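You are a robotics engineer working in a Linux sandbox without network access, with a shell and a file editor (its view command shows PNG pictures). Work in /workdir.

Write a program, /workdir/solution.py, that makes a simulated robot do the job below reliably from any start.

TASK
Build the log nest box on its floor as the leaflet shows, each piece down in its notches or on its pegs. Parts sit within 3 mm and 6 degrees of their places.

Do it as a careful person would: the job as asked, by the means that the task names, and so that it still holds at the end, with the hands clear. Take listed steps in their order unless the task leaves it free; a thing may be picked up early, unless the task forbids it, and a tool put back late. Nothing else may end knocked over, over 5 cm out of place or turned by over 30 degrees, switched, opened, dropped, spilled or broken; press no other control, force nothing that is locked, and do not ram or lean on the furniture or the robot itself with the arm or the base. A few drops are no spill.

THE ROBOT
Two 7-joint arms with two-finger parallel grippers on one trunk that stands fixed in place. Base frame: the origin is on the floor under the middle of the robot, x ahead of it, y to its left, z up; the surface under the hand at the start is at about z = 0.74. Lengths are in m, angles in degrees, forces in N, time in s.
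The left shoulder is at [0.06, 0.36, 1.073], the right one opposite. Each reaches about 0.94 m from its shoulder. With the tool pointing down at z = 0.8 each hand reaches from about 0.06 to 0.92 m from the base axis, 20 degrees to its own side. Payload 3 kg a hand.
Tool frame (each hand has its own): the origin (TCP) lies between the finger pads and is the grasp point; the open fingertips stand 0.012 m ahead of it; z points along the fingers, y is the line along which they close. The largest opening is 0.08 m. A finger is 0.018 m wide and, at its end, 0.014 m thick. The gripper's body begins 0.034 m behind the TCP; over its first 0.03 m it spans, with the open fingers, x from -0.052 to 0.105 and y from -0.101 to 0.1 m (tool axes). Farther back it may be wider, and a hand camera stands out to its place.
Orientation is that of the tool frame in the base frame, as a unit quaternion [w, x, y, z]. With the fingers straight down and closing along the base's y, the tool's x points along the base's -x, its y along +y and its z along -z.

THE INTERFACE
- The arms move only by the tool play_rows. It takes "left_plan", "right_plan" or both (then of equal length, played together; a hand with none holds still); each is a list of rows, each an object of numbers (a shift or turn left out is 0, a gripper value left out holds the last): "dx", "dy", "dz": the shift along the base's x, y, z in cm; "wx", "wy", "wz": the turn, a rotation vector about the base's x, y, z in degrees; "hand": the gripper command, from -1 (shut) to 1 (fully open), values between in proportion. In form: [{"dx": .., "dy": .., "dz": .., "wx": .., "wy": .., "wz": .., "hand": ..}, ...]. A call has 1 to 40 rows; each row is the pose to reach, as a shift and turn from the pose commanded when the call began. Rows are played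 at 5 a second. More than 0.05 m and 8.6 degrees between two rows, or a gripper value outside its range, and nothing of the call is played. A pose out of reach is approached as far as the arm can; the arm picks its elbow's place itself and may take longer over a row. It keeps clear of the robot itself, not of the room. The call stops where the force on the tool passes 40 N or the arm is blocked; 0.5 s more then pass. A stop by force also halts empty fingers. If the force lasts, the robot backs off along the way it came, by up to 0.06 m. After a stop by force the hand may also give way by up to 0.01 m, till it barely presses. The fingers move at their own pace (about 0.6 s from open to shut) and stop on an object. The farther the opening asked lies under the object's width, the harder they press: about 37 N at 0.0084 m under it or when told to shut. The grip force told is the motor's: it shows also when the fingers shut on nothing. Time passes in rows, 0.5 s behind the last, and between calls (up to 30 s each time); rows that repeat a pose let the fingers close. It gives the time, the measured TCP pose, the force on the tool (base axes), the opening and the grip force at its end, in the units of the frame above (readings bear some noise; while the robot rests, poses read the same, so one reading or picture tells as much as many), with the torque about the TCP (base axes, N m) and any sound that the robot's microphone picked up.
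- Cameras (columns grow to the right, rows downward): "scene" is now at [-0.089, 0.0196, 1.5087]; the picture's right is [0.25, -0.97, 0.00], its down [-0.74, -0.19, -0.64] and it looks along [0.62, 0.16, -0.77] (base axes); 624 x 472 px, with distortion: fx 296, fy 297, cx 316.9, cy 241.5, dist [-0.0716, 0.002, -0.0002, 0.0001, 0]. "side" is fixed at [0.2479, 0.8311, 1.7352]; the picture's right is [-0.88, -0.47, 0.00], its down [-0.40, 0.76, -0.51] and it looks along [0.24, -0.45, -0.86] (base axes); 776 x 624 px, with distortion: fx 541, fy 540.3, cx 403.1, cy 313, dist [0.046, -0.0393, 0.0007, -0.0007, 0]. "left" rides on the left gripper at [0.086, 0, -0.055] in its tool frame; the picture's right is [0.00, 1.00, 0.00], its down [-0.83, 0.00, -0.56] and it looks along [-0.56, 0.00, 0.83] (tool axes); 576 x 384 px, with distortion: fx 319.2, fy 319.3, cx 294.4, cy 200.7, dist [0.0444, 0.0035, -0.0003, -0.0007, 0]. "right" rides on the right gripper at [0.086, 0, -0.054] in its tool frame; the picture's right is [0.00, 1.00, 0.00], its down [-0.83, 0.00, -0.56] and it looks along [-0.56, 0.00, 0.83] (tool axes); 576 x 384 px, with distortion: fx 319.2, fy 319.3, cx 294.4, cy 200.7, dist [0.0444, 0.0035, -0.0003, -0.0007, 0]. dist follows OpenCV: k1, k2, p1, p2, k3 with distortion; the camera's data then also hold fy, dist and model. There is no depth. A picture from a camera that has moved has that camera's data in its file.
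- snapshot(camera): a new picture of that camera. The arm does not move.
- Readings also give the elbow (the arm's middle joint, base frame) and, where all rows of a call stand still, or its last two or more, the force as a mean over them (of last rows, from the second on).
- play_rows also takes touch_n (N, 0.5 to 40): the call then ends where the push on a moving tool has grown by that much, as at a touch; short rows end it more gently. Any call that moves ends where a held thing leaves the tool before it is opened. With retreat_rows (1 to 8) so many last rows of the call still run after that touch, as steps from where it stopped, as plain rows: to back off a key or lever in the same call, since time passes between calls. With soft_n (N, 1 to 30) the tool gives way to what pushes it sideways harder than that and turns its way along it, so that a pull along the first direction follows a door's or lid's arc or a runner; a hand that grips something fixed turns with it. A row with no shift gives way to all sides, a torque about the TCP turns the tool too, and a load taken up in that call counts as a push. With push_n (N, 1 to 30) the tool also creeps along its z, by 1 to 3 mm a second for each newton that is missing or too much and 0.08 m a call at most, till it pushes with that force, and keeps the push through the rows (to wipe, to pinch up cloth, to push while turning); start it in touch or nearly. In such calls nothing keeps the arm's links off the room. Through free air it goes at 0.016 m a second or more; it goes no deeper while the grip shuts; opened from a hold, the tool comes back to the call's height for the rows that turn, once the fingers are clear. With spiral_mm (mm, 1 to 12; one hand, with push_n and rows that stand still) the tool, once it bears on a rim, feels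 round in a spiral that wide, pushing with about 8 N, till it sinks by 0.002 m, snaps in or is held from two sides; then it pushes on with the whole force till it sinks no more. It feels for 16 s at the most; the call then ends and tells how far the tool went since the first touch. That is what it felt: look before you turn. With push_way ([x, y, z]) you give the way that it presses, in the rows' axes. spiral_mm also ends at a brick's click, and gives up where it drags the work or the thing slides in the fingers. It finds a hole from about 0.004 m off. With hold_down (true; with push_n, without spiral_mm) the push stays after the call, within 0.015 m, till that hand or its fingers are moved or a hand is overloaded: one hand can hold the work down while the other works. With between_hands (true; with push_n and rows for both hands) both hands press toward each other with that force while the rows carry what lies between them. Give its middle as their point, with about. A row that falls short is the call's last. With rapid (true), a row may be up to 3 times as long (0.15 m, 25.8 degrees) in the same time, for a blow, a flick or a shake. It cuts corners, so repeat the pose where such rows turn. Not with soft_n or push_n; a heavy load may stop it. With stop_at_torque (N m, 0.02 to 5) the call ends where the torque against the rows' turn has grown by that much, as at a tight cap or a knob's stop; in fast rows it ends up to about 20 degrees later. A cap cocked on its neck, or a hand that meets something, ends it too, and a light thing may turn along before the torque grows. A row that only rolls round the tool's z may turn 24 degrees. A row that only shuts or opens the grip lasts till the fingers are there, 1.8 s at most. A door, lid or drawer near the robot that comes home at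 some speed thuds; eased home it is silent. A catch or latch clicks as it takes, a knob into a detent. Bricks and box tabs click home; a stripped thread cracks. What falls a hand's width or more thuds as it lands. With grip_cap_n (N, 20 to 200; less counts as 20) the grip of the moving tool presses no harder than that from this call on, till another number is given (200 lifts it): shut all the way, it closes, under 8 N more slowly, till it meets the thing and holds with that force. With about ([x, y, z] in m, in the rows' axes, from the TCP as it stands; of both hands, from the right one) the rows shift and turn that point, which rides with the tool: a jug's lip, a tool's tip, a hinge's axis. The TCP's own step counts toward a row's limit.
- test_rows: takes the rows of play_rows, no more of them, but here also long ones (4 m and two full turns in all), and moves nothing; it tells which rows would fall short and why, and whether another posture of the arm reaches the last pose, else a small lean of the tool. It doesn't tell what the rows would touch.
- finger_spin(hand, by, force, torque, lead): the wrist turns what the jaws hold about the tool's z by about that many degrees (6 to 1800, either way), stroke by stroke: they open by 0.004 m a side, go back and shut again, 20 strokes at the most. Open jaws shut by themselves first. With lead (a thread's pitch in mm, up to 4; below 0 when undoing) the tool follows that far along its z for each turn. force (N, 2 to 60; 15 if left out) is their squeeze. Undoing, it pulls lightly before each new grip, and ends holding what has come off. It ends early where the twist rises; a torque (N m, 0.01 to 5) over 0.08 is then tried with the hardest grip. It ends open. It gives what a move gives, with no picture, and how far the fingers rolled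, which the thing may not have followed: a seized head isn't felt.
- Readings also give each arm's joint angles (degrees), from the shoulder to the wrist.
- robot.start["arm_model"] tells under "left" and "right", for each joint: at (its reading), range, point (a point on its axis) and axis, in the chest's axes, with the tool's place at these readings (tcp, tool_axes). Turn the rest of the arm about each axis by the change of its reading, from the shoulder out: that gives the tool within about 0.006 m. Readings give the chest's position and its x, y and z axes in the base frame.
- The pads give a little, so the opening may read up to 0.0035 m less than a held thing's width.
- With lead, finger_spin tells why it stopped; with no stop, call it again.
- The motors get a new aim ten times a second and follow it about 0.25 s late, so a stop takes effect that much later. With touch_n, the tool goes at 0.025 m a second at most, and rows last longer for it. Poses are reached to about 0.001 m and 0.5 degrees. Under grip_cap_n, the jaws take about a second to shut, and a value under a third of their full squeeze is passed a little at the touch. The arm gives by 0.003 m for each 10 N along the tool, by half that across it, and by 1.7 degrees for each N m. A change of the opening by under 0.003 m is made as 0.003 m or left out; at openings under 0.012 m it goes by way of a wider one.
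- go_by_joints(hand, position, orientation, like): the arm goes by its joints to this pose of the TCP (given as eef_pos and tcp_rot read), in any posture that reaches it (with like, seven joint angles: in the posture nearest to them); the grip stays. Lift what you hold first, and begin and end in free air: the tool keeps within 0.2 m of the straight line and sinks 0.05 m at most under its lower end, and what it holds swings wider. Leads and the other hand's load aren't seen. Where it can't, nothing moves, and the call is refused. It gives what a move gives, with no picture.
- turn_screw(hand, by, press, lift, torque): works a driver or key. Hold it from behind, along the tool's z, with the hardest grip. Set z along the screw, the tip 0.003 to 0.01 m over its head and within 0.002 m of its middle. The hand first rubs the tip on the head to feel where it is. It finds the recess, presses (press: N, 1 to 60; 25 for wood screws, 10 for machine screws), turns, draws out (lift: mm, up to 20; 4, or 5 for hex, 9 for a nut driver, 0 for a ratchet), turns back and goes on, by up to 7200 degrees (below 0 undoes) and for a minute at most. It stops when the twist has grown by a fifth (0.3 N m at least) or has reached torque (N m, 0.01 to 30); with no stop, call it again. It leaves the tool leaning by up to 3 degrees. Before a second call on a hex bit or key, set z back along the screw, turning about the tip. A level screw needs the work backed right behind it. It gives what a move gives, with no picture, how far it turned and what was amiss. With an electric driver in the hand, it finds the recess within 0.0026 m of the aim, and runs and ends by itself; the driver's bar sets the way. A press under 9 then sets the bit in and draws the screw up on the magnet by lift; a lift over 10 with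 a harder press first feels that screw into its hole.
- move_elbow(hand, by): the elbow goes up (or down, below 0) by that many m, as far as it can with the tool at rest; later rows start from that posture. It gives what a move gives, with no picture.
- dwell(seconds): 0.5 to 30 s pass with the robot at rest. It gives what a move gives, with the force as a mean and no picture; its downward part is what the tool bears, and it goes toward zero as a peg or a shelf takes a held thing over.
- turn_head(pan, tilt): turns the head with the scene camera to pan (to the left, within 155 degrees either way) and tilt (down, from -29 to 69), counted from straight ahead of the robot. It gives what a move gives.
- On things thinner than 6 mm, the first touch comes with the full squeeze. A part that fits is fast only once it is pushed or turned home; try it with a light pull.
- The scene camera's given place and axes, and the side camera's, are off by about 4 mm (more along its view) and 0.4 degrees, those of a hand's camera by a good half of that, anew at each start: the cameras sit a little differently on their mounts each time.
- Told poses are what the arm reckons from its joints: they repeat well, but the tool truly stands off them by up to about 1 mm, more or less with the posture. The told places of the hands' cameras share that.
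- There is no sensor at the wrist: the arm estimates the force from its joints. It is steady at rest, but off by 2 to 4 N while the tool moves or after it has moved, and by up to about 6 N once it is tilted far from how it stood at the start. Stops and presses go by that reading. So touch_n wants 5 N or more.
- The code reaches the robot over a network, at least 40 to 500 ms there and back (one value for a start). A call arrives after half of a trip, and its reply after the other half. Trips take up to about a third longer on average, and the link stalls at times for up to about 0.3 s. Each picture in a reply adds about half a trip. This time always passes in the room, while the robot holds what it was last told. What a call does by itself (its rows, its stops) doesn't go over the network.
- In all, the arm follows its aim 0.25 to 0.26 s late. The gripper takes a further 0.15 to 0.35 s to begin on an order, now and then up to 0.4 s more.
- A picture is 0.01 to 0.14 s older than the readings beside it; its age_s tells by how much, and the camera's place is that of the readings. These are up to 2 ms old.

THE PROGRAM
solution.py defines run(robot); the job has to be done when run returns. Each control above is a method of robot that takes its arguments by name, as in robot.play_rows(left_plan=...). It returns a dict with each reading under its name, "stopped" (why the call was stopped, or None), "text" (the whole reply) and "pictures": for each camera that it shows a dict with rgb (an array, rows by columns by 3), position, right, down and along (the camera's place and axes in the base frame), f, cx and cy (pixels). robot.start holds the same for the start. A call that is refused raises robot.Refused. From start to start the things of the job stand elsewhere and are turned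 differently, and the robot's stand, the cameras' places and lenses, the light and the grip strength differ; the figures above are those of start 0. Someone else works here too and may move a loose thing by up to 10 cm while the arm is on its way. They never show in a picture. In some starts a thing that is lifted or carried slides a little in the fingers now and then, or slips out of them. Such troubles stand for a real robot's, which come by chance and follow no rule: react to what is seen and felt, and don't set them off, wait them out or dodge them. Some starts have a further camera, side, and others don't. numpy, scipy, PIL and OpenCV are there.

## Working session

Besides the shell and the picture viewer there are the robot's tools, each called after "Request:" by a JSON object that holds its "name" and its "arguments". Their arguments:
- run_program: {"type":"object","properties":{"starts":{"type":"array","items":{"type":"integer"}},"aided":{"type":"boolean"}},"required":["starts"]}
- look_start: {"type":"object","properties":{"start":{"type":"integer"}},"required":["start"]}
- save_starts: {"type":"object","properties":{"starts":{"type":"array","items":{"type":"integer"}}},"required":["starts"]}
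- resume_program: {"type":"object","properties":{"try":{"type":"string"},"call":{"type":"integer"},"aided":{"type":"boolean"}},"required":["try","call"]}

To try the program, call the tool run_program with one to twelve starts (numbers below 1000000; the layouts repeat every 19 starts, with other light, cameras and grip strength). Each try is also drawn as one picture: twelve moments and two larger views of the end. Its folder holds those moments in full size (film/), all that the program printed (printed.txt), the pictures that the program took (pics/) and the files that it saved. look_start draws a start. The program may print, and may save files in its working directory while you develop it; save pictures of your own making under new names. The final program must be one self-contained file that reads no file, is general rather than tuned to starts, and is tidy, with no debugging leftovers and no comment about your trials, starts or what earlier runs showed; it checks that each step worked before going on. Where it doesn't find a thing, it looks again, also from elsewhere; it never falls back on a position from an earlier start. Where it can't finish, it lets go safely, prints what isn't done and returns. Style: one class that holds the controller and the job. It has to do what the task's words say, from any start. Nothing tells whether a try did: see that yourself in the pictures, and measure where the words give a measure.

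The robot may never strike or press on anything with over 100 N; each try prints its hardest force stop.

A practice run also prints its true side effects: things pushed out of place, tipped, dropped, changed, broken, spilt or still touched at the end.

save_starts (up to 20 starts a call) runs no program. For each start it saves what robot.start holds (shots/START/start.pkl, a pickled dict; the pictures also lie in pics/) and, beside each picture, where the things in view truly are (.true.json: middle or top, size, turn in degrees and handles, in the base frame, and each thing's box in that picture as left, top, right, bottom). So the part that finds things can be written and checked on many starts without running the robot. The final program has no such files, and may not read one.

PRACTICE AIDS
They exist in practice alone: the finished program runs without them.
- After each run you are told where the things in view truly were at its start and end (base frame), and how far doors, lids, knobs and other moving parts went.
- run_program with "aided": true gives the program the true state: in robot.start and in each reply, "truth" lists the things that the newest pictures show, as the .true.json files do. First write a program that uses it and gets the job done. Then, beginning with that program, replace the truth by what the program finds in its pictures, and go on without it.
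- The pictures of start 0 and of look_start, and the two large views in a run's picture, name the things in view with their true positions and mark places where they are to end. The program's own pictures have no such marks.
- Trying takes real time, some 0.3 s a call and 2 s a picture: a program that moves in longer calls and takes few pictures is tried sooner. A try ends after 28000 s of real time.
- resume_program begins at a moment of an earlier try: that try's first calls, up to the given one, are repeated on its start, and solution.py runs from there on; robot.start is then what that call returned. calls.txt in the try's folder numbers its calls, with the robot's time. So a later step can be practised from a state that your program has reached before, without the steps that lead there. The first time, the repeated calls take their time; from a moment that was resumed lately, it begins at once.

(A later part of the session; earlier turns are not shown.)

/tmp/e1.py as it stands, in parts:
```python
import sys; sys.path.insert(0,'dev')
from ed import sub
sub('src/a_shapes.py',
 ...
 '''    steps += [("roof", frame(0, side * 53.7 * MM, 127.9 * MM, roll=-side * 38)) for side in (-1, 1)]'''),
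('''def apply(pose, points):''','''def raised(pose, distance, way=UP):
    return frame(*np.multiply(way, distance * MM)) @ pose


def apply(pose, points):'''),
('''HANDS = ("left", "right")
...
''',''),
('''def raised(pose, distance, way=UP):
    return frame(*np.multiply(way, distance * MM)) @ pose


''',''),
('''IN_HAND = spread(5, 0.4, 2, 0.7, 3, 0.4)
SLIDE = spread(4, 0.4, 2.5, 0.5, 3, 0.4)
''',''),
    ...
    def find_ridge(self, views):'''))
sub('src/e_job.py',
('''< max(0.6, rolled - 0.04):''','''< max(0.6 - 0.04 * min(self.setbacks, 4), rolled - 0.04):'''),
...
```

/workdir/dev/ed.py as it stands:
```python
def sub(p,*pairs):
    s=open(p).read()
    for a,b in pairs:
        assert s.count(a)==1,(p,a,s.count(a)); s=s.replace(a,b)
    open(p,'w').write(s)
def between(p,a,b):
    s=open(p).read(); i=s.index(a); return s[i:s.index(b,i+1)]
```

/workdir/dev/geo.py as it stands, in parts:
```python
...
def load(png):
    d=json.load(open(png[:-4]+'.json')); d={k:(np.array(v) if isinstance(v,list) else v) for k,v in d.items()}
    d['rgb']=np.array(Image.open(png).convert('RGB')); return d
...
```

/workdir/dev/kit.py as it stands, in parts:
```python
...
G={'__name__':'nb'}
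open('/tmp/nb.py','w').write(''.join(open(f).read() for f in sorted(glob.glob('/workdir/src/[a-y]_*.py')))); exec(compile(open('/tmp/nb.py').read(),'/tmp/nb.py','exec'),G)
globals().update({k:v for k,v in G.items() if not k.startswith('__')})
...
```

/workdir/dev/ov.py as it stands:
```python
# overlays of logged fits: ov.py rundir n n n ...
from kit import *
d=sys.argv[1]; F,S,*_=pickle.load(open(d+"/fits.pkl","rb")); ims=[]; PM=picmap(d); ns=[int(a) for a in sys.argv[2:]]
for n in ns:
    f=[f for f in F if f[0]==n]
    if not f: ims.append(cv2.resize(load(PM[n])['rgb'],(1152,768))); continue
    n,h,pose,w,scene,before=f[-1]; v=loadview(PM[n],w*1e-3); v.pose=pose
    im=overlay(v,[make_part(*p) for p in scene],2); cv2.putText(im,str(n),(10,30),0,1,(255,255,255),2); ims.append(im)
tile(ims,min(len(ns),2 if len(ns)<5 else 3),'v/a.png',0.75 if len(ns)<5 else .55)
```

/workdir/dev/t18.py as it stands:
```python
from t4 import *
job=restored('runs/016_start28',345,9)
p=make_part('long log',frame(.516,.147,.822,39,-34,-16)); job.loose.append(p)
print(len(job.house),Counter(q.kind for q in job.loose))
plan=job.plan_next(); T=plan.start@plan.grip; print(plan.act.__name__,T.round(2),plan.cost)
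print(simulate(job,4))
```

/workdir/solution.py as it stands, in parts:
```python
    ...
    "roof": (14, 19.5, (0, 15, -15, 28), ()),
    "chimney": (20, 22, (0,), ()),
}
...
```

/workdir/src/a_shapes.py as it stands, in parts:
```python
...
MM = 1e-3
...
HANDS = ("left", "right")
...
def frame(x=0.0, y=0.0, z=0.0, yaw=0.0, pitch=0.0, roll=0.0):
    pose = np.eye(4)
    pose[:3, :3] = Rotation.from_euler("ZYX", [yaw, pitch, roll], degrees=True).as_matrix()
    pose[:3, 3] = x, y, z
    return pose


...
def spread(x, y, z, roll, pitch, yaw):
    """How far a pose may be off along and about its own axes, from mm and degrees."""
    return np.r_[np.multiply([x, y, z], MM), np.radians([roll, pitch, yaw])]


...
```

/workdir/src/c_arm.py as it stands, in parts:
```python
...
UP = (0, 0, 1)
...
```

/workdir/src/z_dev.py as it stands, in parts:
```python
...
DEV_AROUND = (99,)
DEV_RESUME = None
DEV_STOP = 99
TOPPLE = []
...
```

```bash
cd /workdir; cp src_old4/* src/; grep -n -A4 "^def raised" src/c_arm.py | cat -A | head; python - <<'EOF'
s=open('/tmp/e1.py').read()
s=s.replace("""('''def raised(pose, distance, way=UP):
    return frame(*np.multiply(way, distance * MM)) @ pose


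''',''),""","""('''

def raised(pose, distance, way=UP):
    return frame(*np.multiply(way, distance * MM)) @ pose
''',''),""")
s=s.replace("""('''IN_HAND = spread(5, 0.4, 2, 0.7, 3, 0.4)
SLIDE""","""); sub('src/d_job.py',('''IN_HAND = spread(5, 0.4, 2, 0.7, 3, 0.4)
SLIDE""")
open('/tmp/e1.py','w').write(s)
EOF
python /tmp/e1.py && python dev/t31.py runs/027_start*
```

```text
118:def raised(pose, distance, way=UP):$
119-    return frame(*np.multiply(way, distance * MM)) @ pose$Traceback (most recent call last):
  File "/tmp/e1.py", line 56, in <module>
    sub('src/d_job.py',
    ~~~^^^^^^^^^^^^^^^^
    ('''                break
    ^^^^^^^^^^^^^^^^^^^^^^^^^
    ...<12 lines>...
    
    
        def find_ridge(self, views):'''))
        ^^^^^^^^^^^^^^^^^^^^^^^^^^^^^^^^^
  File "/workdir/dev/ed.py", line 4, in sub
    assert s.count(a)==1,(p,a,s.count(a)); s=s.replace(a,b)
           ^^^^^^^^^^^^^
AssertionError: ('src/d_job.py', '                break\n        self.find_ridge(views)\n', 0)
```

```bash
cd /workdir; cp src_old4/* src/; cat >> dev/ed.py <<'EOF'
def suba(*pairs):
    import glob
    for a,b in pairs:
        fs=[f for f in sorted(glob.glob('/workdir/src/[a-y]_*.py')) if a in open(f).read()]
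        assert len(fs)==1,(a,fs); sub(fs[0],(a,b))
EOF
python - <<'EOF'
s=open('/tmp/e1.py').read()
s=s.replace("from ed import sub","from ed import sub,suba").replace("sub('src/d_job.py',","suba(").replace("sub('src/e_job.py',","suba(")
open('/tmp/e1.py','w').write(s)
EOF
python /tmp/e1.py && python dev/t31.py runs/027_start*
```

```text
long log 137 agr 0.726 0.729 mean [-0.   0.1  0.1 -0.1  0.3 -0. ] [-0.   0.1 -0.1 -0.   0.4 -0. ] sd [1.1 0.4 0.8 0.3 0.7 0.4] [1.1 0.5 0.8 0.2 0.7 0.4]
    short old 0.74 0.46 new 0.6 0.5
short log 101 agr 0.738 0.751 mean [-0.3  0.1  0.1 -0.1  0.3 -0.1] [-0.3  0.1  0.  -0.   0.4 -0.1] sd [0.7 0.5 0.7 0.2 0.5 0.4] [0.7 0.6 0.8 0.2 0.5 0.3]
    short old 0.88 0.52 new 0.76 0.54
ridge 16 agr 0.728 0.734 mean [ 0.2  0.4 -0.5 -0.3  0.6 -0.3] [ 0.2  0.5 -0.7 -0.1  0.7 -0.2] sd [1.6 0.4 0.7 0.3 0.5 0.6] [1.6 0.5 0.6 0.1 0.5 0.5]
    short old 0.98 0.48 new 0.81 0.57
gable 37 agr 0.784 0.818 mean [ 0.6  0.1 -1.1 -0.1 -0.2 -0. ] [ 0.2  0.1 -2.1 -0.   0.1 -0.1] sd [2.8 0.5 1.6 0.4 1.5 0.3] [2.  0.6 3.7 0.3 1.1 0.3]
    short old 0.24 0.41 new 0.15 0.66
roof 33 agr 0.92 0.928 mean [-0.   0.2 -0.3  0.  -0.1 -0.1] [-0.   0.2 -0.4  0.1 -0.  -0.1] sd [0.9 0.7 1.6 0.2 0.3 0.2] [0.9 0.6 1.6 0.2 0.2 0.2]
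    short old 1.07 0.37 new 0.91 0.45
chimney 42 agr 0.679 0.79 mean [ 1.2 -0.2 -0.7  0.  -0.1 -0. ] [ 0.3 -0.1 -1.1  0.2 -0.  -0.1] sd [2.2 0.4 1.6 0.2 1.4 0. ] [1.3 0.4 2.9 0.3 1.3 0.4]
    short old -0.06 0.24 new -0.06 0.94
start45 63 long log 0.65 [ 0.9 -0.3  0.2] 0.73 [ 0.5 -2.7  2.4] None
start45 65 long log 0.78 [ 1.2  2.3 -1. ] 0.78 [ 0.6 -1.4  2.4] 2.23
start45 335 gable 0.78 [ 0.2 -0.9  0. ] 0.78 [-1.2 -1.4  1.5] 0.96
start45 396 chimney 0.53 [-2.6 -0.7 -0.1] 0.73 [ 0.1 -0.4  0.2] None
start45 398 chimney 0.68 [ 0.8 -0.8 -3.2] 0.68 [-0.3 -0.2  0.2] -0.32
start48 459 chimney 0.92 [3.4 1.8 0.9] 1.00 [ 0.2  3.5 -1.4] None
start48 461 chimney 0.97 [2.3 2.5 0.6] 0.96 [ 0.6  3.7 -1.4] 12.39
start48 464 chimney 1.00 [2.2 2.5 1.2] 1.00 [2.6 2.3 1.2] 10.49
start48 467 chimney 1.00 [2.5 2.2 0.7] 1.00 [ 0.5  3.5 -1.4] 10.26
start48 472 chimney 0.66 [-2.7 -0.   0.6] 0.74 [2.3 1.6 0.9] None
start48 515 chimney 0.62 [ 2.2 -0.1 -0.2] 0.88 [-0.9  2.2 -1.9] None
start48 517 chimney 0.48 [ 2.2  0.1 -0.3] 0.80 [-1.3  2.1  1.3] 16.2
start48 520 chimney 0.47 [ 3.2 -0.4  0.1] 0.56 [-0.9  2.1  1.2] 15.48
start48 523 chimney 0.54 [ 2.4  0.1 -0.2] 0.85 [-1.3  2.1  1.3] 15.85
start48 602 chimney 0.91 [ 4.4 -0.6 -2. ] 0.96 [-1.9 -0.8 -1.7] None
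start48 604 chimney 0.79 [ 4.  -4.3 -0.5] 0.86 [ 0.4 -4.5  0.7] 10.72
start48 607 chimney 0.94 [ 4.7 -0.2 -2. ] 0.93 [-1.7 -0.4 -2.1] 14.72
start48 610 chimney 0.80 [ 2.4 -4.7  0.1] 0.87 [ 2.8 -4.7  0.3] 10.77
start48 615 chimney 0.65 [-0.   1.4 -1.7] 0.88 [-2.4  1.1 -1.1] None
start48 659 chimney 1.00 [ 2.1 -1.4 -1.3] 0.93 [-0.1 -1.4 -1.1] None
start48 661 chimney 0.19 [ 0.7 -1.6 -0.9] 0.84 [ 0.4 -6.   1.4] 14.95
start48 664 chimney 0.46 [ 1.3 -2.  -1.1] 0.81 [-0.1 -6.9  1.6] 12.1
start48 667 chimney 0.44 [ 1.3 -1.9 -1. ] 0.88 [ 0.3 -5.8  1. ] 13.06
start48 672 chimney 0.81 [-1.3 -0.6 -1.1] 0.92 [ 4.7 -0.2 -3.2] None
start48 717 chimney 0.86 [ 5.8 -2.2 -0.9] 0.95 [ 1.7 -2.2 -1.6] None
start48 719 chimney 0.34 [ 4.1 -2.4 -0.6] 0.83 [ 0.3 -6.5  1.5] 14.64
start48 722 chimney 0.86 [ 4.1 -1.9 -1.1] 0.94 [ 2.  -2.9 -1.6] 14.67
start48 725 chimney 0.40 [ 2.9 -2.2 -0.8] 0.81 [ 0.3 -6.1  1.3] 14.54
start48 730 chimney 0.94 [ 1.  -0.8 -1. ] 0.92 [ 0.1 -0.9 -0.9] None
start48 774 chimney 0.55 [ 2.5 -3.3  4.5] 0.71 [ 0.2 -5.  -1.3] None
start48 776 chimney 0.56 [-1.9 -2.3 -0.8] 0.77 [ 0.1 -5.8 -2.3] 13.99
start48 779 chimney 0.74 [-1.6 -3.1  3.4] 0.70 [-0.2 -2.8  2.4] 13.16
start48 782 chimney 0.69 [ 0.9 -2.1  1.7] 0.69 [ 1.  -2.1  1.3] 0.15
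start50 243 long log 0.63 [ 2.4  1.1 -0.1] 0.61 [ 1.9 -0.5  1.5] None
start50 257 long log 0.72 [ 0.3 -0.   0.4] 0.72 [ 0.7 -1.5  1.1] None
start50 367 chimney 0.66 [-1.   0.3 -1.2] 0.69 [ 0.6 -1.5  0.4] None
start50 369 chimney 0.69 [-0.4 -0.4 -0.1] 0.68 [-0.5 -0.2 -0.3] -0.15
start52 122 long log 0.65 [-1.1  1.   1.2] 0.71 [ 0.  -1.8  2.8] 7.2
start52 387 chimney 0.87 [-0.7 -0.3 -0.3] 0.87 [-0.6 -0.3 -0.5] None
start52 389 chimney 0.93 [-0.9 -0.4 -0.3] 1.00 [-0.9  0.4 -0.1] 0.07
start53 61 long log 0.68 [ 0.7  0.2 -0.3] 0.64 [ 0.9 -1.2 -0. ] None
start53 390 chimney 0.34 [-3.2  1.1  3.4] 0.51 [-0.1  1.1  0.5] None
start53 392 chimney 0.29 [0.8 0.6 1.1] 0.27 [0.6 0.7 1. ] 0.25
start54 345 chimney 0.70 [ 1.5  0.6 -0.3] 0.70 [ 1.5  0.5 -0.3] None
start54 347 chimney 0.73 [1.6 0.4 0.4] 0.71 [1.2 0.6 0.5] -0.23
start55 439 chimney 0.60 [-1.2 -0.6  0.8] 0.53 [ 0.5 -2.2  1.5] None
start55 441 chimney 0.58 [-1.1 -0.3  0.5] 0.48 [ 0.9 -2.3  1.5] -0.43
start70 262 long log 0.65 [-0.9 -0.6  0.6] 0.65 [-0.9  0.7 -0.1] None
start70 332 gable 0.82 [ 2.6 -0.1 -4.4] 0.82 [-0.1 -5.3  0.2] None
start70 334 gable 0.65 [ 6.1 -7.6 -1.5] 0.76 [  0.6 -12.2  -0.4] 10.0
start70 337 gable 0.55 [ 8.4 -3.5 -5.7] 0.84 [  2.2 -12.7  -1.8] 14.5
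start70 340 gable 0.32 [ 0.1 -1.2 -3.1] 0.76 [  6.2 -12.2  -4.3] 17.25
start70 345 gable 0.66 [ 9.5 -7.1 -2.9] 0.90 [  4.  -12.1  -3.2] None
start70 393 gable 0.73 [-0.7 -1.5  0.3] 0.73 [-0.6  0.1 -0.4] -0.4
start70 506 chimney 0.76 [0.1 0.3 0.2] 0.71 [0.  0.3 0.3] None
start70 508 chimney 0.59 [0.1 0.2 0.6] 0.63 [-0.2  0.4  0.4] 0.22
```

```bash
cd /workdir; awk -F'[][ ]' '$2>=440 && $2<=530' runs/027_start48/log.txt | cut -c1-200; python dev/ov.py runs/027_start48 454 459 461 464
```

```text
[443 974s]    search roof [-0.2  0.1  0.5  0.2 -0.1 -0.2] agr 0.95
[443 974s]    fit floor [-0.6 -0.3  0.2  0.   0.1  0. ] like 0.82 agr 0.74 amt 523 
[445 976s]    search roof [-0.8 -0.4  0.3 -0.1 -0.3 -0.1] agr 0.95
[445 976s]    fit floor [ 0.3 -0.3  0.1 -0.   0.1  0. ] like 0.80 agr 0.73 amt 484 
[446 980s]    lower short 1.33 dF [-1.6 -1.7  5.8] w 0.0132 err [ 0.1 -0.2  1.5 -0.2 -0.5 -0.1]
[449 984s]    fit floor [ 0.2 -0.2  1.   0.   0.   0. ] like 0.79 agr 0.84 amt 668 
[449 984s]    fit roof [-0.5 -0.6  1.2 -0.2 -0.1 -0.1] like 0.91 agr 0.91 amt 319 
[451 992s] UNWIND left [-20.4, -21.0, -19.7, 135.7, -5.9, 80.2, 6.1]
[452 992s] == step 20 build_in right chimney [ 0.855 -0.151] -> [0.579 0.115] cost 10.0 open 36 grip [ -1.    0.   24.5   0.  -22.    0. ] 0s
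[454 998s]    fit chimney [-0.   0.4  0.1  0.   0.   0.1] like 0.72 agr 0.72 amt 80 
[459 1010s]    fit chimney [ 3.4 -0.4  1.8 -0.   0.9 -0. ] like 0.85 agr 0.85 amt 38 
[459 1010s]    fit floor [ 0.1  0.2  2.1  0.   0.  -0.1] like 0.00 agr 0.70 amt 797 
[461 1012s]    fit chimney [ 2.3 -0.3  2.5  0.   0.6  0. ] like 0.88 agr 0.88 amt 39 
[461 1012s]    fit floor [ 0.1  0.3  1.7 -0.1  0.1  0.3] like 0.00 agr 0.52 amt 776 
[462 1015s] STOP right stopped in row 9 (right hand): the force on the tool changed by as much as was asked; the commanded pose now lies on the row's line, as far along as the tool got [0.5752, 0.1133
[462 1015s]    lower short 12.39 dF [0.6 0.9 0.5] w 0.0198 err [ 1.   0.1 12.4 -0.1 -0.1 -0.1]
[464 1016s]    fit chimney [ 2.2 -0.3  2.5 -0.1  1.2  0. ] like 0.88 agr 0.88 amt 37 
[464 1016s]    fit floor [-0.5 -0.6  1.9 -0.1  0.  -0.1] like 0.00 agr 0.59 amt 857 
[465 1019s] STOP right stopped in row 12 (right hand): the force on the tool changed by as much as was asked; the commanded pose now lies on the row's line, as far along as the tool got [0.5755, 0.113
[465 1019s]    lower short 10.49 dF [ 2.8 -0.5  1.8] w 0.0198 err [ 0.8 -0.1 10.5  0.2 -0.4 -0.2]
[467 1020s]    fit chimney [ 2.5 -0.4  2.2  0.1  0.7  0. ] like 0.85 agr 0.85 amt 39 
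[467 1020s]    fit floor [-0.2  0.6  0.9  0.1  0.1 -0.1] like 0.00 agr 0.50 amt 767 
[468 1024s] STOP right stopped in row 10 (right hand): the force on the tool changed by as much as was asked; the commanded pose now lies on the row's line, as far along as the tool got [0.5751, 0.113
[468 1024s]    lower short 10.26 dF [ 0.6  0.1 -0.5] w 0.0198 err [ 0.6  0.1 10.3 -0.1 -0.1  0.1]
[468 1024s] PRINT Piece 20: the chimney does not go down.
[472 1030s]    fit chimney [-2.7 -0.6 -0.   0.4  0.6 -0. ] like 0.29 agr 0.29 amt 68 
[474 1036s]    lower short -0.23 dF [-0.3  0.5  0.1] w 0.0198 err [ 0.2  0.6 -0.2  0.1  0.1  0.3]
[477 1040s]    fit chimney [ 2.6  0.5  0.1  0.  -0.   0.1] like 0.62 agr 0.62 amt 81 
[507 1081s] survey from 477 house 19 {'chimney': 1} [0.76] 12s
[508 1081s] == step 20 build_in right chimney [ 0.553 -0.05 ] -> [0.579 0.114] cost 10.7 open 36 grip [ -0.3   0.   23.6   0.  -12.    0. ] 1s
[510 1098s]    fit chimney [-0.5 -0.4  0.1 -0.   0.  -0.2] like 0.70 agr 0.70 amt 80 
[515 1110s]    fit chimney [ 2.2 -0.3 -0.1  0.2 -0.2 -0. ] like 0.63 agr 0.63 amt 52 
[515 1110s]    fit floor [ 0.4 -0.8  1.8  0.2  0.1 -0.1] like 0.00 agr 0.58 amt 908 
[517 1112s]    fit chimney [ 2.2 -0.2  0.1  0.1 -0.3 -0. ] like 0.47 agr 0.47 amt 50 
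[517 1112s]    fit floor [ 0.6  0.3  1.8  0.1 -0.1 -0. ] like 0.00 agr 0.55 amt 897 
[518 1114s] STOP right stopped in row 7 (right hand): the force on the tool changed by as much as was asked; the commanded pose now lies on the row's line, as far along as the tool got [0.575, 0.1144,
[518 1114s]    lower short 16.20 dF [-0.5 -1.4  2. ] w 0.0201 err [ 0.1  0.7 16.2  0.2 -0.3 -0.2]
[520 1115s]    fit chimney [ 3.2 -0.4 -0.4  0.4  0.1 -0. ] like 0.46 agr 0.46 amt 52 
[520 1115s]    fit floor [-0.2 -0.1  2.   0.1 -0.   0.1] like 0.00 agr 0.59 amt 920 
[521 1118s] STOP right stopped in row 10 (right hand): the force on the tool changed by as much as was asked; the commanded pose now lies on the row's line, as far along as the tool got [0.5743, 0.114
[521 1118s]    lower short 15.48 dF [ 0.2 -0.5  2. ] w 0.0201 err [ 0.2  0.1 15.5 -0.  -0.2  0.1]
[523 1120s]    fit chimney [ 2.4 -0.2  0.1  0.3 -0.2 -0. ] like 0.49 agr 0.49 amt 51 
[523 1120s]    fit floor [-0.4 -0.2  1.8  0.1 -0.  -0.1] like 0.00 agr 0.53 amt 863 
[524 1122s] STOP right stopped in row 7 (right hand): the force on the tool changed by as much as was asked; the commanded pose now lies on the row's line, as far along as the tool got [0.5756, 0.1139
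[524 1122s]    lower short 15.85 dF [-0.8 -0.4  1.1] w 0.0201 err [-0.1 -0.2 15.9  0.  -0.2 -0.3]
[524 1122s] PRINT Piece 20: the chimney does not go down.
[527 1132s] STOP right stopped in row 13 (right hand): the held thing left the tool; the commanded pose is now the measured one [0.5284, -0.0523, 0.8346] [-1.2, -1.9, 0.1] 0.0 {'heard': 'thud, thud'}
[527 1132s] PRINT Piece 20: the chimney left the fingers.
```

View /workdir/v/a.png

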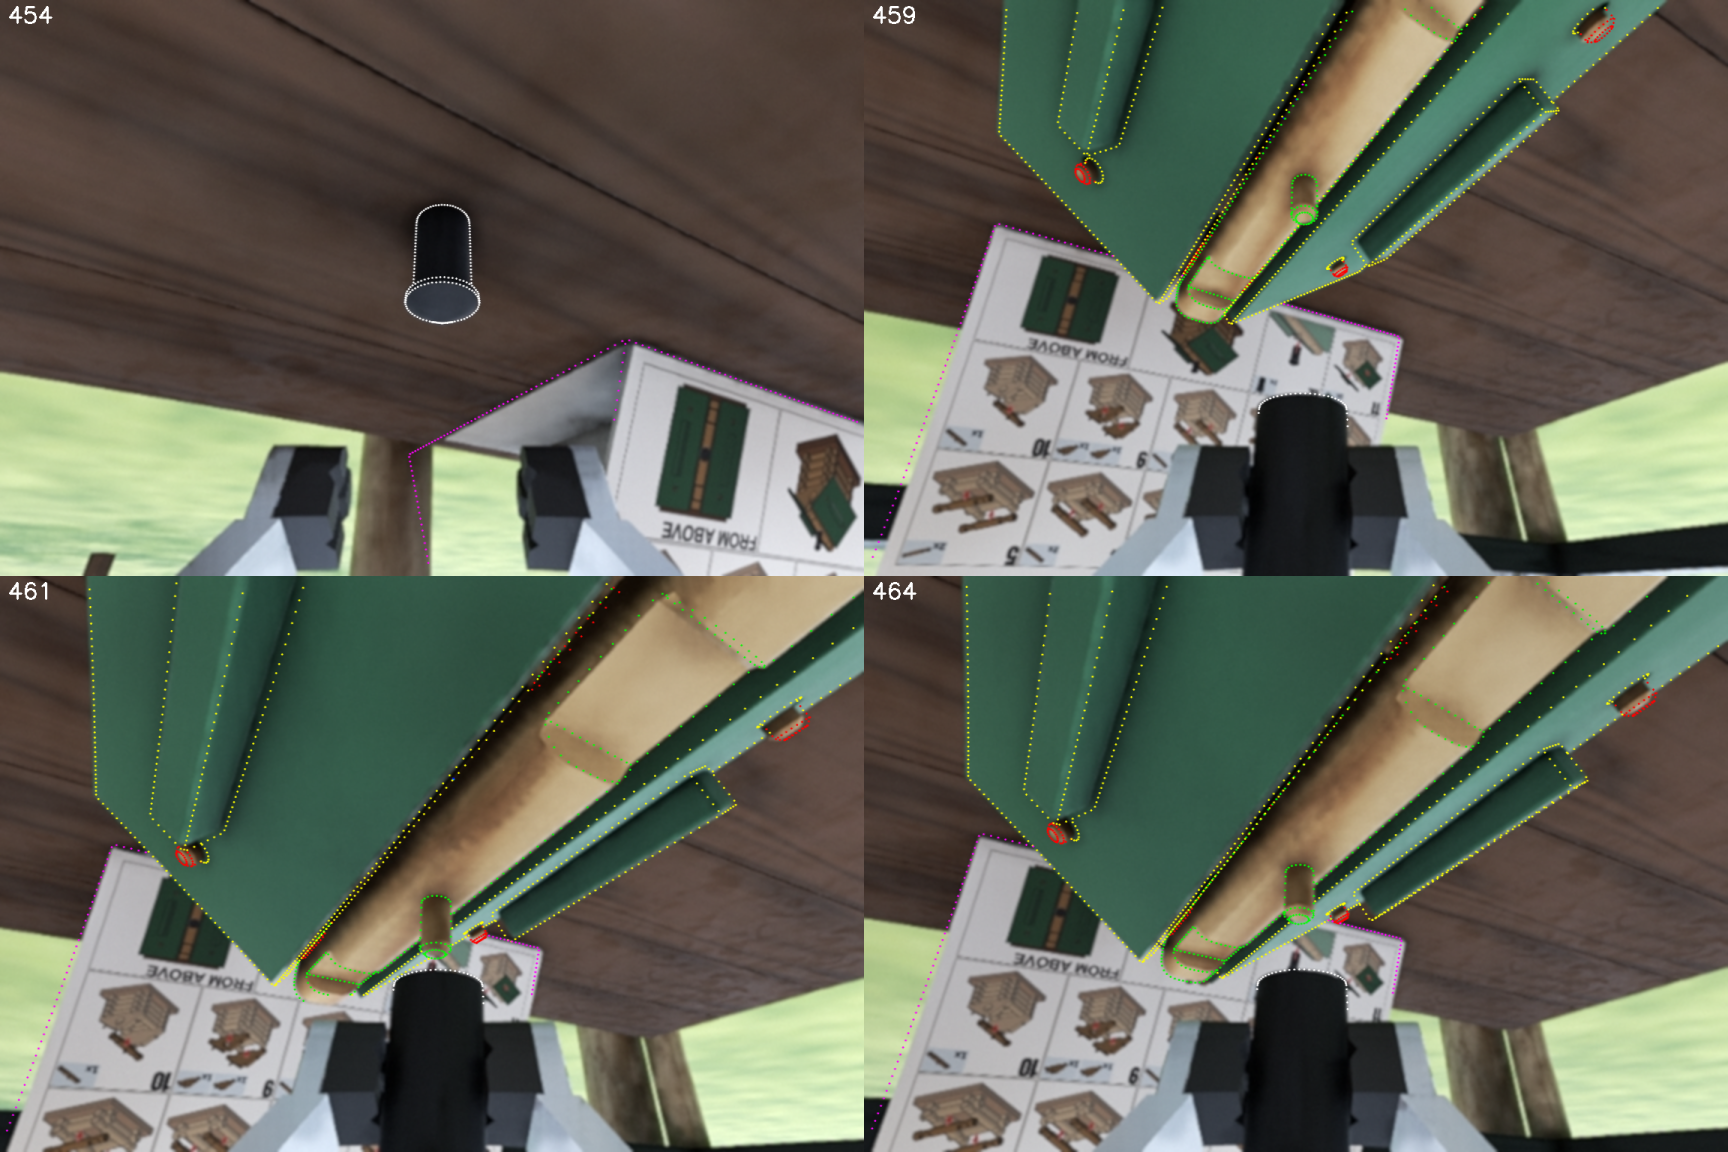

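```bash
cd /workdir; grep -H "build_in.*chimney" runs/02*/log.txt | cut -c1-170; cat dev/t28.py; python dev/t28.py 027_start45:398 027_start52:389 027_start53:392 027_start54:347 027_start55:441 027_start70:508 027_start48:517 027_start48:604
```

```text
runs/020_start38/log.txt:[366 872s] == step 20 build_in right chimney [ 0.801 -0.15 ] -> [0.546 0.222] cost 8.6 open 36 grip [ -0.3   0.   23.6   0.  -12.    0. ] 1s
runs/020_start39/log.txt:[363 744s] == step 20 build_in left chimney [ 0.511 -0.217] -> [0.534 0.249] cost 6.8 open 36 grip [ 0.  0. 22.  0.  0.  0.] 1s
runs/020_start40/log.txt:[342 713s] == step 20 build_in left chimney [ 0.404 -0.168] -> [0.574 0.09 ] cost 6.5 open 36 grip [ 0.  0. 22.  0.  0.  0.] 2s
runs/020_start41/log.txt:[365 833s] == step 20 build_in left chimney [ 0.575 -0.08 ] -> [0.585 0.263] cost 6.6 open 36 grip [ 0.  0. 22.  0.  0.  0.] 2s
runs/020_start42/log.txt:[382 884s] == step 20 build_in right chimney [ 0.563 -0.288] -> [0.47  0.176] cost 6.6 open 36 grip [ 0.  0. 22.  0.  0.  0.] 1s
runs/020_start43/log.txt:[448 976s] == step 20 build_in left chimney [ 0.395 -0.196] -> [0.54 0.12] cost 6.5 open 36 grip [ 0.  0. 22.  0.  0.  0.] 1s
runs/020_start44/log.txt:[327 689s] == step 20 build_in right chimney [ 0.658 -0.293] -> [0.534 0.177] cost 6.8 open 36 grip [ 0.  0. 22.  0.  0.  0.] 1s
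runs/020_start46/log.txt:[479 952s] == step 20 build_in left chimney [ 0.577 -0.191] -> [0.597 0.282] cost 7.1 open 36 grip [ 0.  0. 22.  0.  0.  0.] 1s
runs/021_start30/log.txt:[365 924s] == step 20 build_in left chimney [ 0.369 -0.315] -> [0.424 0.145] cost 6.9 open 36 grip [ 0.  0. 22.  0.  0.  0.] 1s
runs/021_start37/log.txt:[427 932s] == step 20 build_in right chimney [ 0.508 -0.327] -> [0.57 0.19] cost 7.2 open 36 grip [ 0.  0. 22.  0.  0.  0.] 1s
runs/021_start38/log.txt:[366 862s] == step 20 build_in right chimney [ 0.801 -0.15 ] -> [0.545 0.223] cost 8.6 open 36 grip [ -0.3   0.   23.6   0.  -12.    0. ] 0s
runs/021_start44/log.txt:[464 950s] == step 20 build_in right chimney [ 0.658 -0.293] -> [0.534 0.176] cost 6.8 open 36 grip [ 0.  0. 22.  0.  0.  0.] 0s
runs/027_start45/log.txt:[389 829s] == step 20 build_in left chimney [ 0.538 -0.071] -> [0.403 0.239] cost 6.5 open 36 grip [ 0.  0. 22.  0.  0.  0.] 1s
runs/027_start48/log.txt:[452 992s] == step 20 build_in right chimney [ 0.855 -0.151] -> [0.579 0.115] cost 10.0 open 36 grip [ -1.    0.   24.5   0.  -22.    0. ] 0s
runs/027_start48/log.txt:[508 1081s] == step 20 build_in right chimney [ 0.553 -0.05 ] -> [0.579 0.114] cost 10.7 open 36 grip [ -0.3   0.   23.6   0.  -12.    0. ] 1s
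runs/027_start48/log.txt:[558 1174s] == step 20 build_in right chimney [ 0.451 -0.335] -> [0.58  0.114] cost 19.9 open 36 grip [ 6.5  0.  17.8  0.  60.   0. ] 0s
runs/027_start48/log.txt:[595 1254s] == step 20 build_in right chimney [ 0.585 -0.215] -> [0.58  0.114] cost 16.8 open 36 grip [ -5.3   0.   19.3   0.  -45.    0. ] 0s
runs/027_start48/log.txt:[652 1371s] == step 20 build_in right chimney [ 0.577 -0.051] -> [0.58  0.114] cost 18.8 open 36 grip [ -5.3   0.   19.3   0.  -45.    0. ] 1s
runs/027_start48/log.txt:[710 1514s] == step 20 build_in right chimney [ 0.552 -0.052] -> [0.58  0.114] cost 18.8 open 36 grip [ -5.3   0.   19.3   0.  -45.    0. ] 1s
runs/027_start48/log.txt:[767 1640s] == step 20 build_in left chimney [ 0.529 -0.05 ] -> [0.58  0.114] cost 18.0 open 36 grip [ -6.5   0.   17.8   0.  -60.    0. ] 1s
runs/027_start50/log.txt:[360 782s] == step 20 build_in right chimney [ 0.72  -0.175] -> [0.475 0.168] cost 6.8 open 36 grip [ 0.  0. 22.  0.  0.  0.] 1s
runs/027_start52/log.txt:[380 814s] == step 20 build_in left chimney [ 0.629 -0.154] -> [0.352 0.158] cost 13.4 open 36 grip [ 6.5  0.  17.8  0.  60.   0. ] 0s
runs/027_start53/log.txt:[383 883s] == step 20 build_in right chimney [ 0.623 -0.191] -> [0.506 0.143] cost 6.7 open 36 grip [ 0.  0. 22.  0.  0.  0.] 1s
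runs/027_start54/log.txt:[338 756s] == step 20 build_in left chimney [ 0.371 -0.172] -> [0.517 0.169] cost 6.5 open 36 grip [ 0.  0. 22.  0.  0.  0.] 1s
runs/027_start55/log.txt:[432 1012s] == step 20 build_in right chimney [ 0.705 -0.245] -> [0.57  0.119] cost 6.8 open 36 grip [ 0.  0. 22.  0.  0.  0.] 1s
runs/027_start70/log.txt:[499 1016s] == step 20 build_in right chimney [ 0.618 -0.233] -> [0.621 0.189] cost 8.4 open 36 grip [ -0.3   0.   23.6   0.  -12.    0. ] 1s
# zoomed crops of the held chimney: t28.py run:n ...
from kit import *
ims=[]
for a in sys.argv[1:]:
    d,n=a.split(':'); d='runs/'+d; n=int(n); F=pickle.load(open(d+"/fits.pkl","rb"))[0]; PM=picmap(d)
    n,h,pose,w,scene,before=[f for f in F if f[0]==n][-1]; v=loadview(PM[n],w*1e-3); v.pose=pose
    v.rgb=(255*(v.rgb/255)**.55).astype(np.uint8)
    im=overlay(v,[make_part(*p) for p in scene if p[0] in('chimney','ridge')],3,[make_part(*p) for p in scene])[3*190:,3*215:3*365]
    im=np.ascontiguousarray(im); cv2.putText(im,a[4:],(10,30),0,1,(255,255,0),2); ims.append(im)
tile(ims,4,'v/a.png',1)
```

View /workdir/v/a.png

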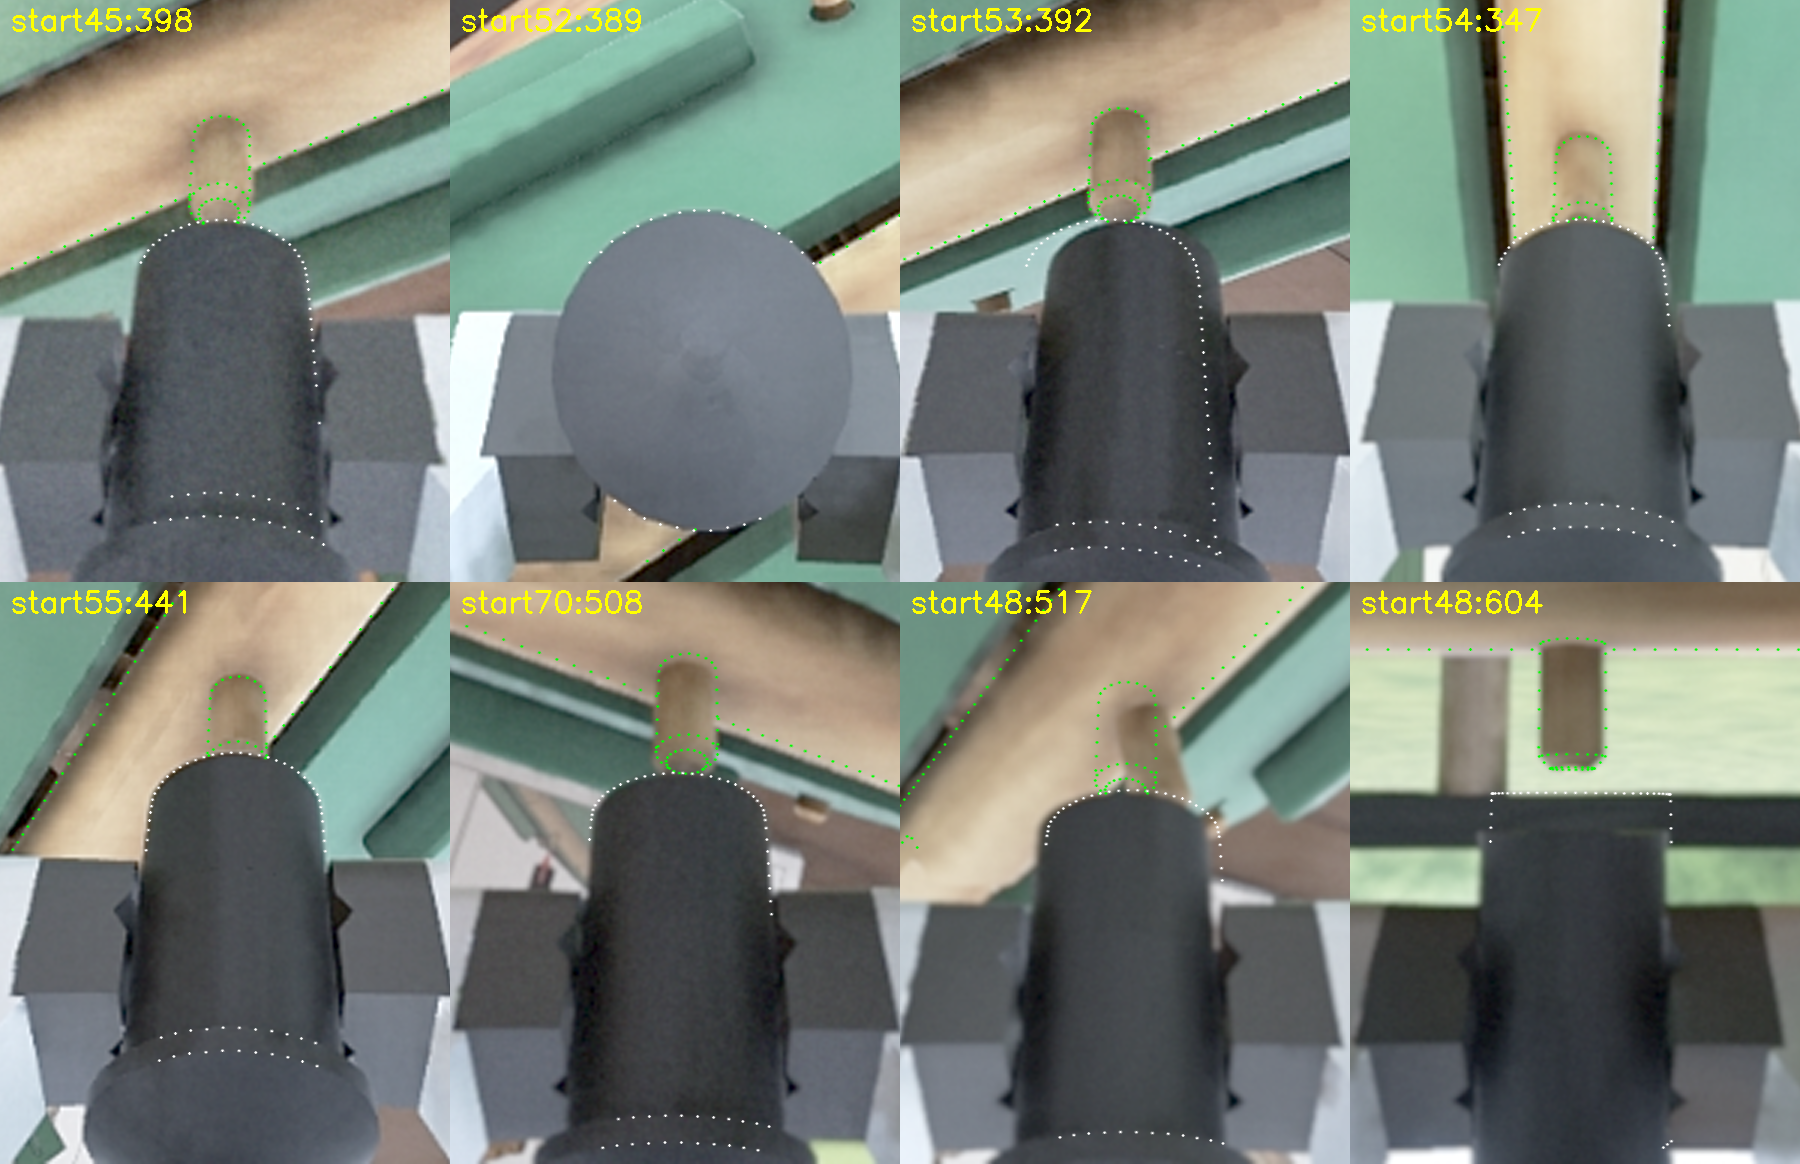

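```bash
cd /workdir; cat > dev/t33.py <<'EOF'
from kit import *
out=pickle.load(open('/tmp/t31.pkl','rb'))
for d in sorted({o[0] for o in out}):
    F,S,TR,TO=pickle.load(open(d+"/fits.pkl","rb")); H={f[0]:f[1] for f in F}
    for h in HANDS:
        O=[o for o in out if o[0]==d and H[o[1]]==h]
        s=''
        for k in ('long log','short log','ridge','gable','roof','chimney'):
            Y=[o[6] for o in O if o[2]==k]
            if Y: s+=' | %s y %.1f±%.1f yaw %.1f'%(k[:5],np.mean(Y,0)[1],np.std(Y,0)[1],np.mean(Y,0)[5])
        print(d[-2:],h[0],s)
EOF
python dev/t33.py; grep mounts runs/027_start53/log.txt
```

```text
45 l  | long  y -0.1±0.4 yaw 0.1 | short y 0.5±0.2 yaw -0.1 | gable y 0.3±0.0 yaw -0.2 | roof y -0.3±0.1 yaw -0.1 | chimn y 0.0±0.0 yaw 0.4
45 r  | short y -0.1±0.1 yaw -0.1 | ridge y 0.9±0.0 yaw -0.9 | gable y -0.3±0.0 yaw 0.2
47 l  | long  y -0.0±0.2 yaw -0.1 | short y 0.8±0.0 yaw -0.6
47 r 
48 l  | long  y -0.2±0.2 yaw -0.1 | short y 0.5±0.2 yaw -0.4 | roof y -0.1±0.2 yaw -0.1 | chimn y 0.1±0.0 yaw 0.0
48 r  | short y -0.5±0.3 yaw 0.4 | ridge y -0.2±0.0 yaw 0.7 | gable y -0.7±0.4 yaw 0.6 | chimn y -0.2±0.4 yaw -0.2
50 l  | long  y 0.1±0.2 yaw 0.1 | short y 0.8±0.0 yaw -0.5 | ridge y 0.1±0.1 yaw 0.1 | gable y 1.3±0.0 yaw 0.1 | roof y 0.1±0.2 yaw 0.0
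50 r  | long  y 0.6±0.1 yaw 0.4 | short y -1.2±0.2 yaw 0.5 | gable y -1.0±0.1 yaw 0.4 | chimn y -0.2±0.0 yaw -0.0
52 l  | long  y -0.2±0.1 yaw 0.3 | short y 0.2±0.2 yaw -0.1 | gable y 0.2±0.0 yaw -0.4 | roof y -0.6±0.1 yaw 0.2 | chimn y 0.4±0.3 yaw -0.3
52 r  | long  y 0.9±0.3 yaw -0.6 | short y 0.2±0.0 yaw -0.2 | ridge y 0.6±0.0 yaw -0.6 | gable y -0.1±0.0 yaw -0.1 | roof y 0.9±0.0 yaw -0.4
53 l  | long  y 0.7±0.3 yaw -0.5 | short y -0.0±0.2 yaw -0.1 | roof y 1.0±0.2 yaw -0.1
53 r  | short y 0.9±0.2 yaw -0.3 | ridge y 0.9±0.3 yaw -0.5 | gable y 0.7±0.2 yaw -0.4 | chimn y 0.6±0.6 yaw -0.2
54 l  | long  y 0.6±0.2 yaw -0.5 | short y 0.0±0.1 yaw -0.0 | ridge y 0.4±0.0 yaw -0.4 | roof y 0.7±0.3 yaw -0.2 | chimn y 0.1±0.0 yaw 0.0
54 r  | short y 0.6±0.1 yaw -0.6 | gable y 0.7±0.4 yaw -0.5
55 l  | long  y -0.2±0.4 yaw 0.2 | short y 0.1±0.1 yaw -0.1 | roof y -0.5±0.3 yaw -0.1
55 r  | long  y -0.6±0.4 yaw 0.3 | short y -0.1±0.1 yaw 0.1 | ridge y -0.2±0.2 yaw 0.5 | gable y -0.0±0.1 yaw -0.0 | roof y 1.4±0.0 yaw -0.5 | chimn y -0.7±0.0 yaw -0.3
70 l  | long  y -0.5±0.5 yaw 0.2 | short y 0.3±0.2 yaw -0.1 | gable y -0.0±0.1 yaw 0.0 | roof y -0.1±0.4 yaw -0.0
70 r  | ridge y 1.1±0.2 yaw -0.7 | gable y 0.5±0.2 yaw -0.3 | chimn y 0.6±0.4 yaw -0.1
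[30 47s] mounts [-0.1  1.7  1.1 -0.2  0.1  0. ] [ 1.6 -0.5  1.2  0.1 -0.1  0. ]
[39 91s] mounts [ 0.1  1.9  0.9 -0.2  0.2  0. ] [ 1.2 -0.3  1.1  0.  -0.1  0. ]
```

```bash
cd /workdir; python - <<'EOF'
import sys; sys.path.insert(0,'dev')
from ed import *
suba(('SWING = spread(2, 0.6,','SWING = spread(2, 0.8,'),('"chimney": (20, 22, (0,), ()),','"chimney": (20, 19, (0,), ()),'))
sub('src/z_dev.py',('DEV_RESUME = None','DEV_RESUME = ("027_start47", 106)'),('DEV_STOP = 99','DEV_STOP = 6'))
EOF
cat src/?_*.py > solution.py; python dev/t18.py 2>&1 | tail -5 | cut -c1-600; sed -n 100,110p runs/027_start47/calls.txt
```

```text
fetch [[ 0.64  0.49  0.59  0.54]
 [ 0.52 -0.84  0.12  0.17]
 [ 0.56  0.23 -0.8   0.85]
 [ 0.    0.    0.    1.  ]] 6.296838646327046
['FETCH(0.53,0.36) l long  c6.3 o38', 'l long  c6.1 o38', 'l long  c10.6 o38 r0p-12', 'r gable c6.1 o38']
100 216.6 s test_rows
101 222.2 s play_rows
102 222.3 s snapshot
103 226.9 s play_rows
104 228.7 s play_rows
105 230.6 s play_rows
106 232.8 s play_rows
107 236.1 s play_rows
108 236.2 s snapshot
109 238.5 s play_rows
110 238.6 s snapshot
```

Request:
{"name": "resume_program", "arguments": {"try": "027_start47", "call": 106}}

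```text
start 47: the program ran to its end; ended at 398 s after 77 calls; force stops 0; side effects: none; picture: runs/028_start47/film.png
truly, at the start (base frame, m): nest box floor middle [0.5, 0.134, 0.755], turned -169.0 degrees; long notched log middle [0.373, 0.391, 0.751], turned -84.0 degrees; long notched log middle [0.438, 0.349, 0.751], turned -95.0 degrees; short notched log middle [0.359, -0.166, 0.751], turned 101.0 degrees; short notched log middle [0.495, -0.216, 0.751], turned 175.0 degrees; long notched log middle [0.513, 0.394, 0.751], turned -102.0 degrees; long notched log middle [0.788, 0.367, 0.751], turned -86.0 degrees; short notched log middle [0.456, -0.058, 0.751], turned -62.0 degrees; short notched log middle [0.544, -0.062, 0.751], turned -88.0 degrees; long notched log middle [0.587, 0.382, 0.751], turned -94.0 degrees; long notched log middle [0.639, 0.389, 0.751], turned -91.0 degrees; short notched log middle [0.585, -0.065, 0.751], turned -90.0 degrees; short notched log middle [0.644, -0.066, 0.751], turned -101.0 degrees; long notched log middle [0.68, 0.371, 0.751], turned -89.0 degrees; long notched log middle [0.732, 0.402, 0.751], turned -93.0 degrees; holed gable middle [0.54, -0.269, 0.771], turned -92.0 degrees
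truly, at the end (base frame, m): nest box floor middle [0.5, 0.134, 0.755], turned -169.0 degrees; long notched log middle [0.373, 0.391, 0.751], turned -84.0 degrees; long notched log middle [0.509, 0.087, 0.771], turned 11.0 degrees; short notched log middle [0.566, 0.146, 0.782], turned 101.0 degrees; short notched log middle [0.495, -0.216, 0.751], turned 175.0 degrees; long notched log middle [0.491, 0.181, 0.771], turned -169.0 degrees; long notched log middle [0.788, 0.367, 0.751], turned -86.0 degrees; short notched log middle [0.436, 0.122, 0.782], turned -79.0 degrees; short notched log middle [0.544, -0.062, 0.751], turned -88.0 degrees; long notched log middle [0.51, 0.086, 0.794], turned -169.0 degrees; long notched log middle [0.639, 0.389, 0.751], turned -91.0 degrees; short notched log middle [0.585, -0.065, 0.751], turned -90.0 degrees; short notched log middle [0.644, -0.066, 0.751], turned -101.0 degrees; long notched log middle [0.68, 0.371, 0.751], turned -89.0 degrees; long notched log middle [0.492, 0.181, 0.794], turned -169.0 degrees; holed gable middle [0.54, -0.269, 0.771], turned -92.0 degrees
~~~~^^
  File "solution.py", line 1511, in build_next
    self.carry_out(self.plan_next())
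                   ~~~~~~~~~~~~~~^^
  File "solution.py", line 1608, in plan_next
    if len(s.house) > DEV_STOP: raise KeyError('stop')
                                ^^^^^^^^^^^^^^^^^^^^^^
KeyError: 'stop'

built 6 real 397
```

```bash
cd /workdir; head -40 runs/028_start47/log.txt | cut -c1-200; sed -i 's/DEV_RESUME = .*/DEV_RESUME = ("027_start48", 451)/; s/DEV_STOP = 6/DEV_STOP = 99/' src/z_dev.py; cat src/?_*.py > solution.py
```

```text
[29 270s] survey from 0 house 4 {'short log': 4, 'roof': 2, 'chimney': 1, 'long log': 6, 'gable': 2, 'ridge': 1} [0.74 0.88 0.88 0.89] 62s
[29 270s]    fallen long log [514.8 393.9 751.3  30.6  28.3  81.3] askew 0.74
[31 302s] == step 5 fetch left long log [0.515 0.394] -> [0.528 0.38 ] cost 22.4 open 38 grip [-18.    3.9  10.7 -20.    0.    0. ] 2s
[33 306s]    fit long log [-0.5  1.4  0.6  2.6 -0.1  0.2] like 0.89 agr 0.90 amt 260 rolled 0.68
[38 317s]    search long log [ 0.3 -0.4 -1.1 -0.1  0.1  0.5] agr 0.91
[40 322s]    lower short 0.59 dF [ 0.7 -0.6  1.8] w 0.0213 err [ 0.1 -0.2  0.6  0.1 -0.  -0.1]
[43 326s]    fit long log [ 0.1 -2.  -0.1  0.   0.  -0.7] like 0.88 agr 0.89 amt 259 rolled 0.70
[45 336s] UNWIND left [-20.2, -21.2, -19.8, 135.9, -6.1, 80.0, 5.9]
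[46 336s] == step 5 build_in left long log [0.53  0.379] -> [0.51  0.087] cost 6.6 open 38 grip [-18.    0.    4.5   0.    0.    0. ] 4s
[48 339s]    fit long log [ 0.  -0.1 -0.1 -0.   0.   0. ] like 0.90 agr 0.91 amt 289 rolled 0.71
[53 350s]    search long log [ 0.5  0.3  0.1 -0.1  0.5 -0.2] agr 0.71
[53 350s]    fit floor [-0.5  0.2 -0.3  0.  -0.  -0.1] like 0.63 agr 0.80 amt 584 
[55 352s]    search long log [0.5 0.6 0.9 0.1 0.3 0.1] agr 0.77
[55 352s]    fit floor [ 0.4  0.1 -0.1 -0.   0.   0.2] like 0.60 agr 0.73 amt 369 
[56 356s]    lower short 0.83 dF [-1.5  0.9  3.7] w 0.0213 err [ 0.2 -0.3  0.8  0.3  0.  -0.2]
[59 360s]    fit floor [-0.2 -0.5  0.5  0.   0.  -0.2] like 0.69 agr 0.78 amt 740 
[59 360s]    fit long log [ 0.2 -0.8  1.  -0.4  0.2 -0.4] like 0.88 agr 0.90 amt 280 rolled 0.66
[60 360s] == step 6 build_in left long log [0.733 0.401] -> [0.492 0.181] cost 8.6 open 32 grip [-18.    0.    4.5   0.    0.    0. ] 3s
[62 366s]    fit long log [-0.3  1.   0.  -0.   0.  -0. ] like 0.90 agr 0.91 amt 278 rolled 0.70
[67 378s]    search long log [ 1.8  0.4  0.2 -0.2  0.3  0.1] agr 0.75
[67 378s]    fit floor [-0.  -0.   0.7 -0.  -0.  -0.1] like 0.81 agr 0.73 amt 577 
[69 380s]    search long log [ 1.5  0.4  0.  -0.3  0.4  0.2] agr 0.84
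[69 380s]    fit floor [-0.2 -0.   0.5 -0.   0.   0. ] like 0.79 agr 0.77 amt 337 
[70 384s]    lower short -0.06 dF [ 0.3 -1.7  0.4] w 0.021 err [ 0.7  0.1 -0.2  0.2  0.3  0. ]
[73 388s]    fit floor [ 0.3 -0.2  0.2 -0.  -0.  -0. ] like 0.85 agr 0.75 amt 738 
[73 388s]    fit long log [-0.5 -0.4  2.1 -0.7  0.8  0.1] like 0.78 agr 0.81 amt 276 rolled 0.64
[77 398s] PLUMB 6 aim base [-0.8   0.22] yaw -0.10 stray [ 0.7  -0.19]
[77 398s] Traceback (most recent call last):
  File "solution.py", line 1660, in run
    job.build(); job.finish()
    ~~~~~~~~~^^
  File "solution.py", line 1526, in build
    while len(self.house) <= len(STEPS) and self.build_next():
                                            ~~~~~~~~~~~~~~~^^
  File "solution.py", line 1511, in build_next
    self.carry_out(self.plan_next())
                   ~~~~~~~~~~~~~~^^
  File "solution.py", line 1608, in plan_next
    if len(s.house) > DEV_STOP: raise KeyError('stop')
                                ^^^^^^^^^^^^^^^^^^^^^^
```

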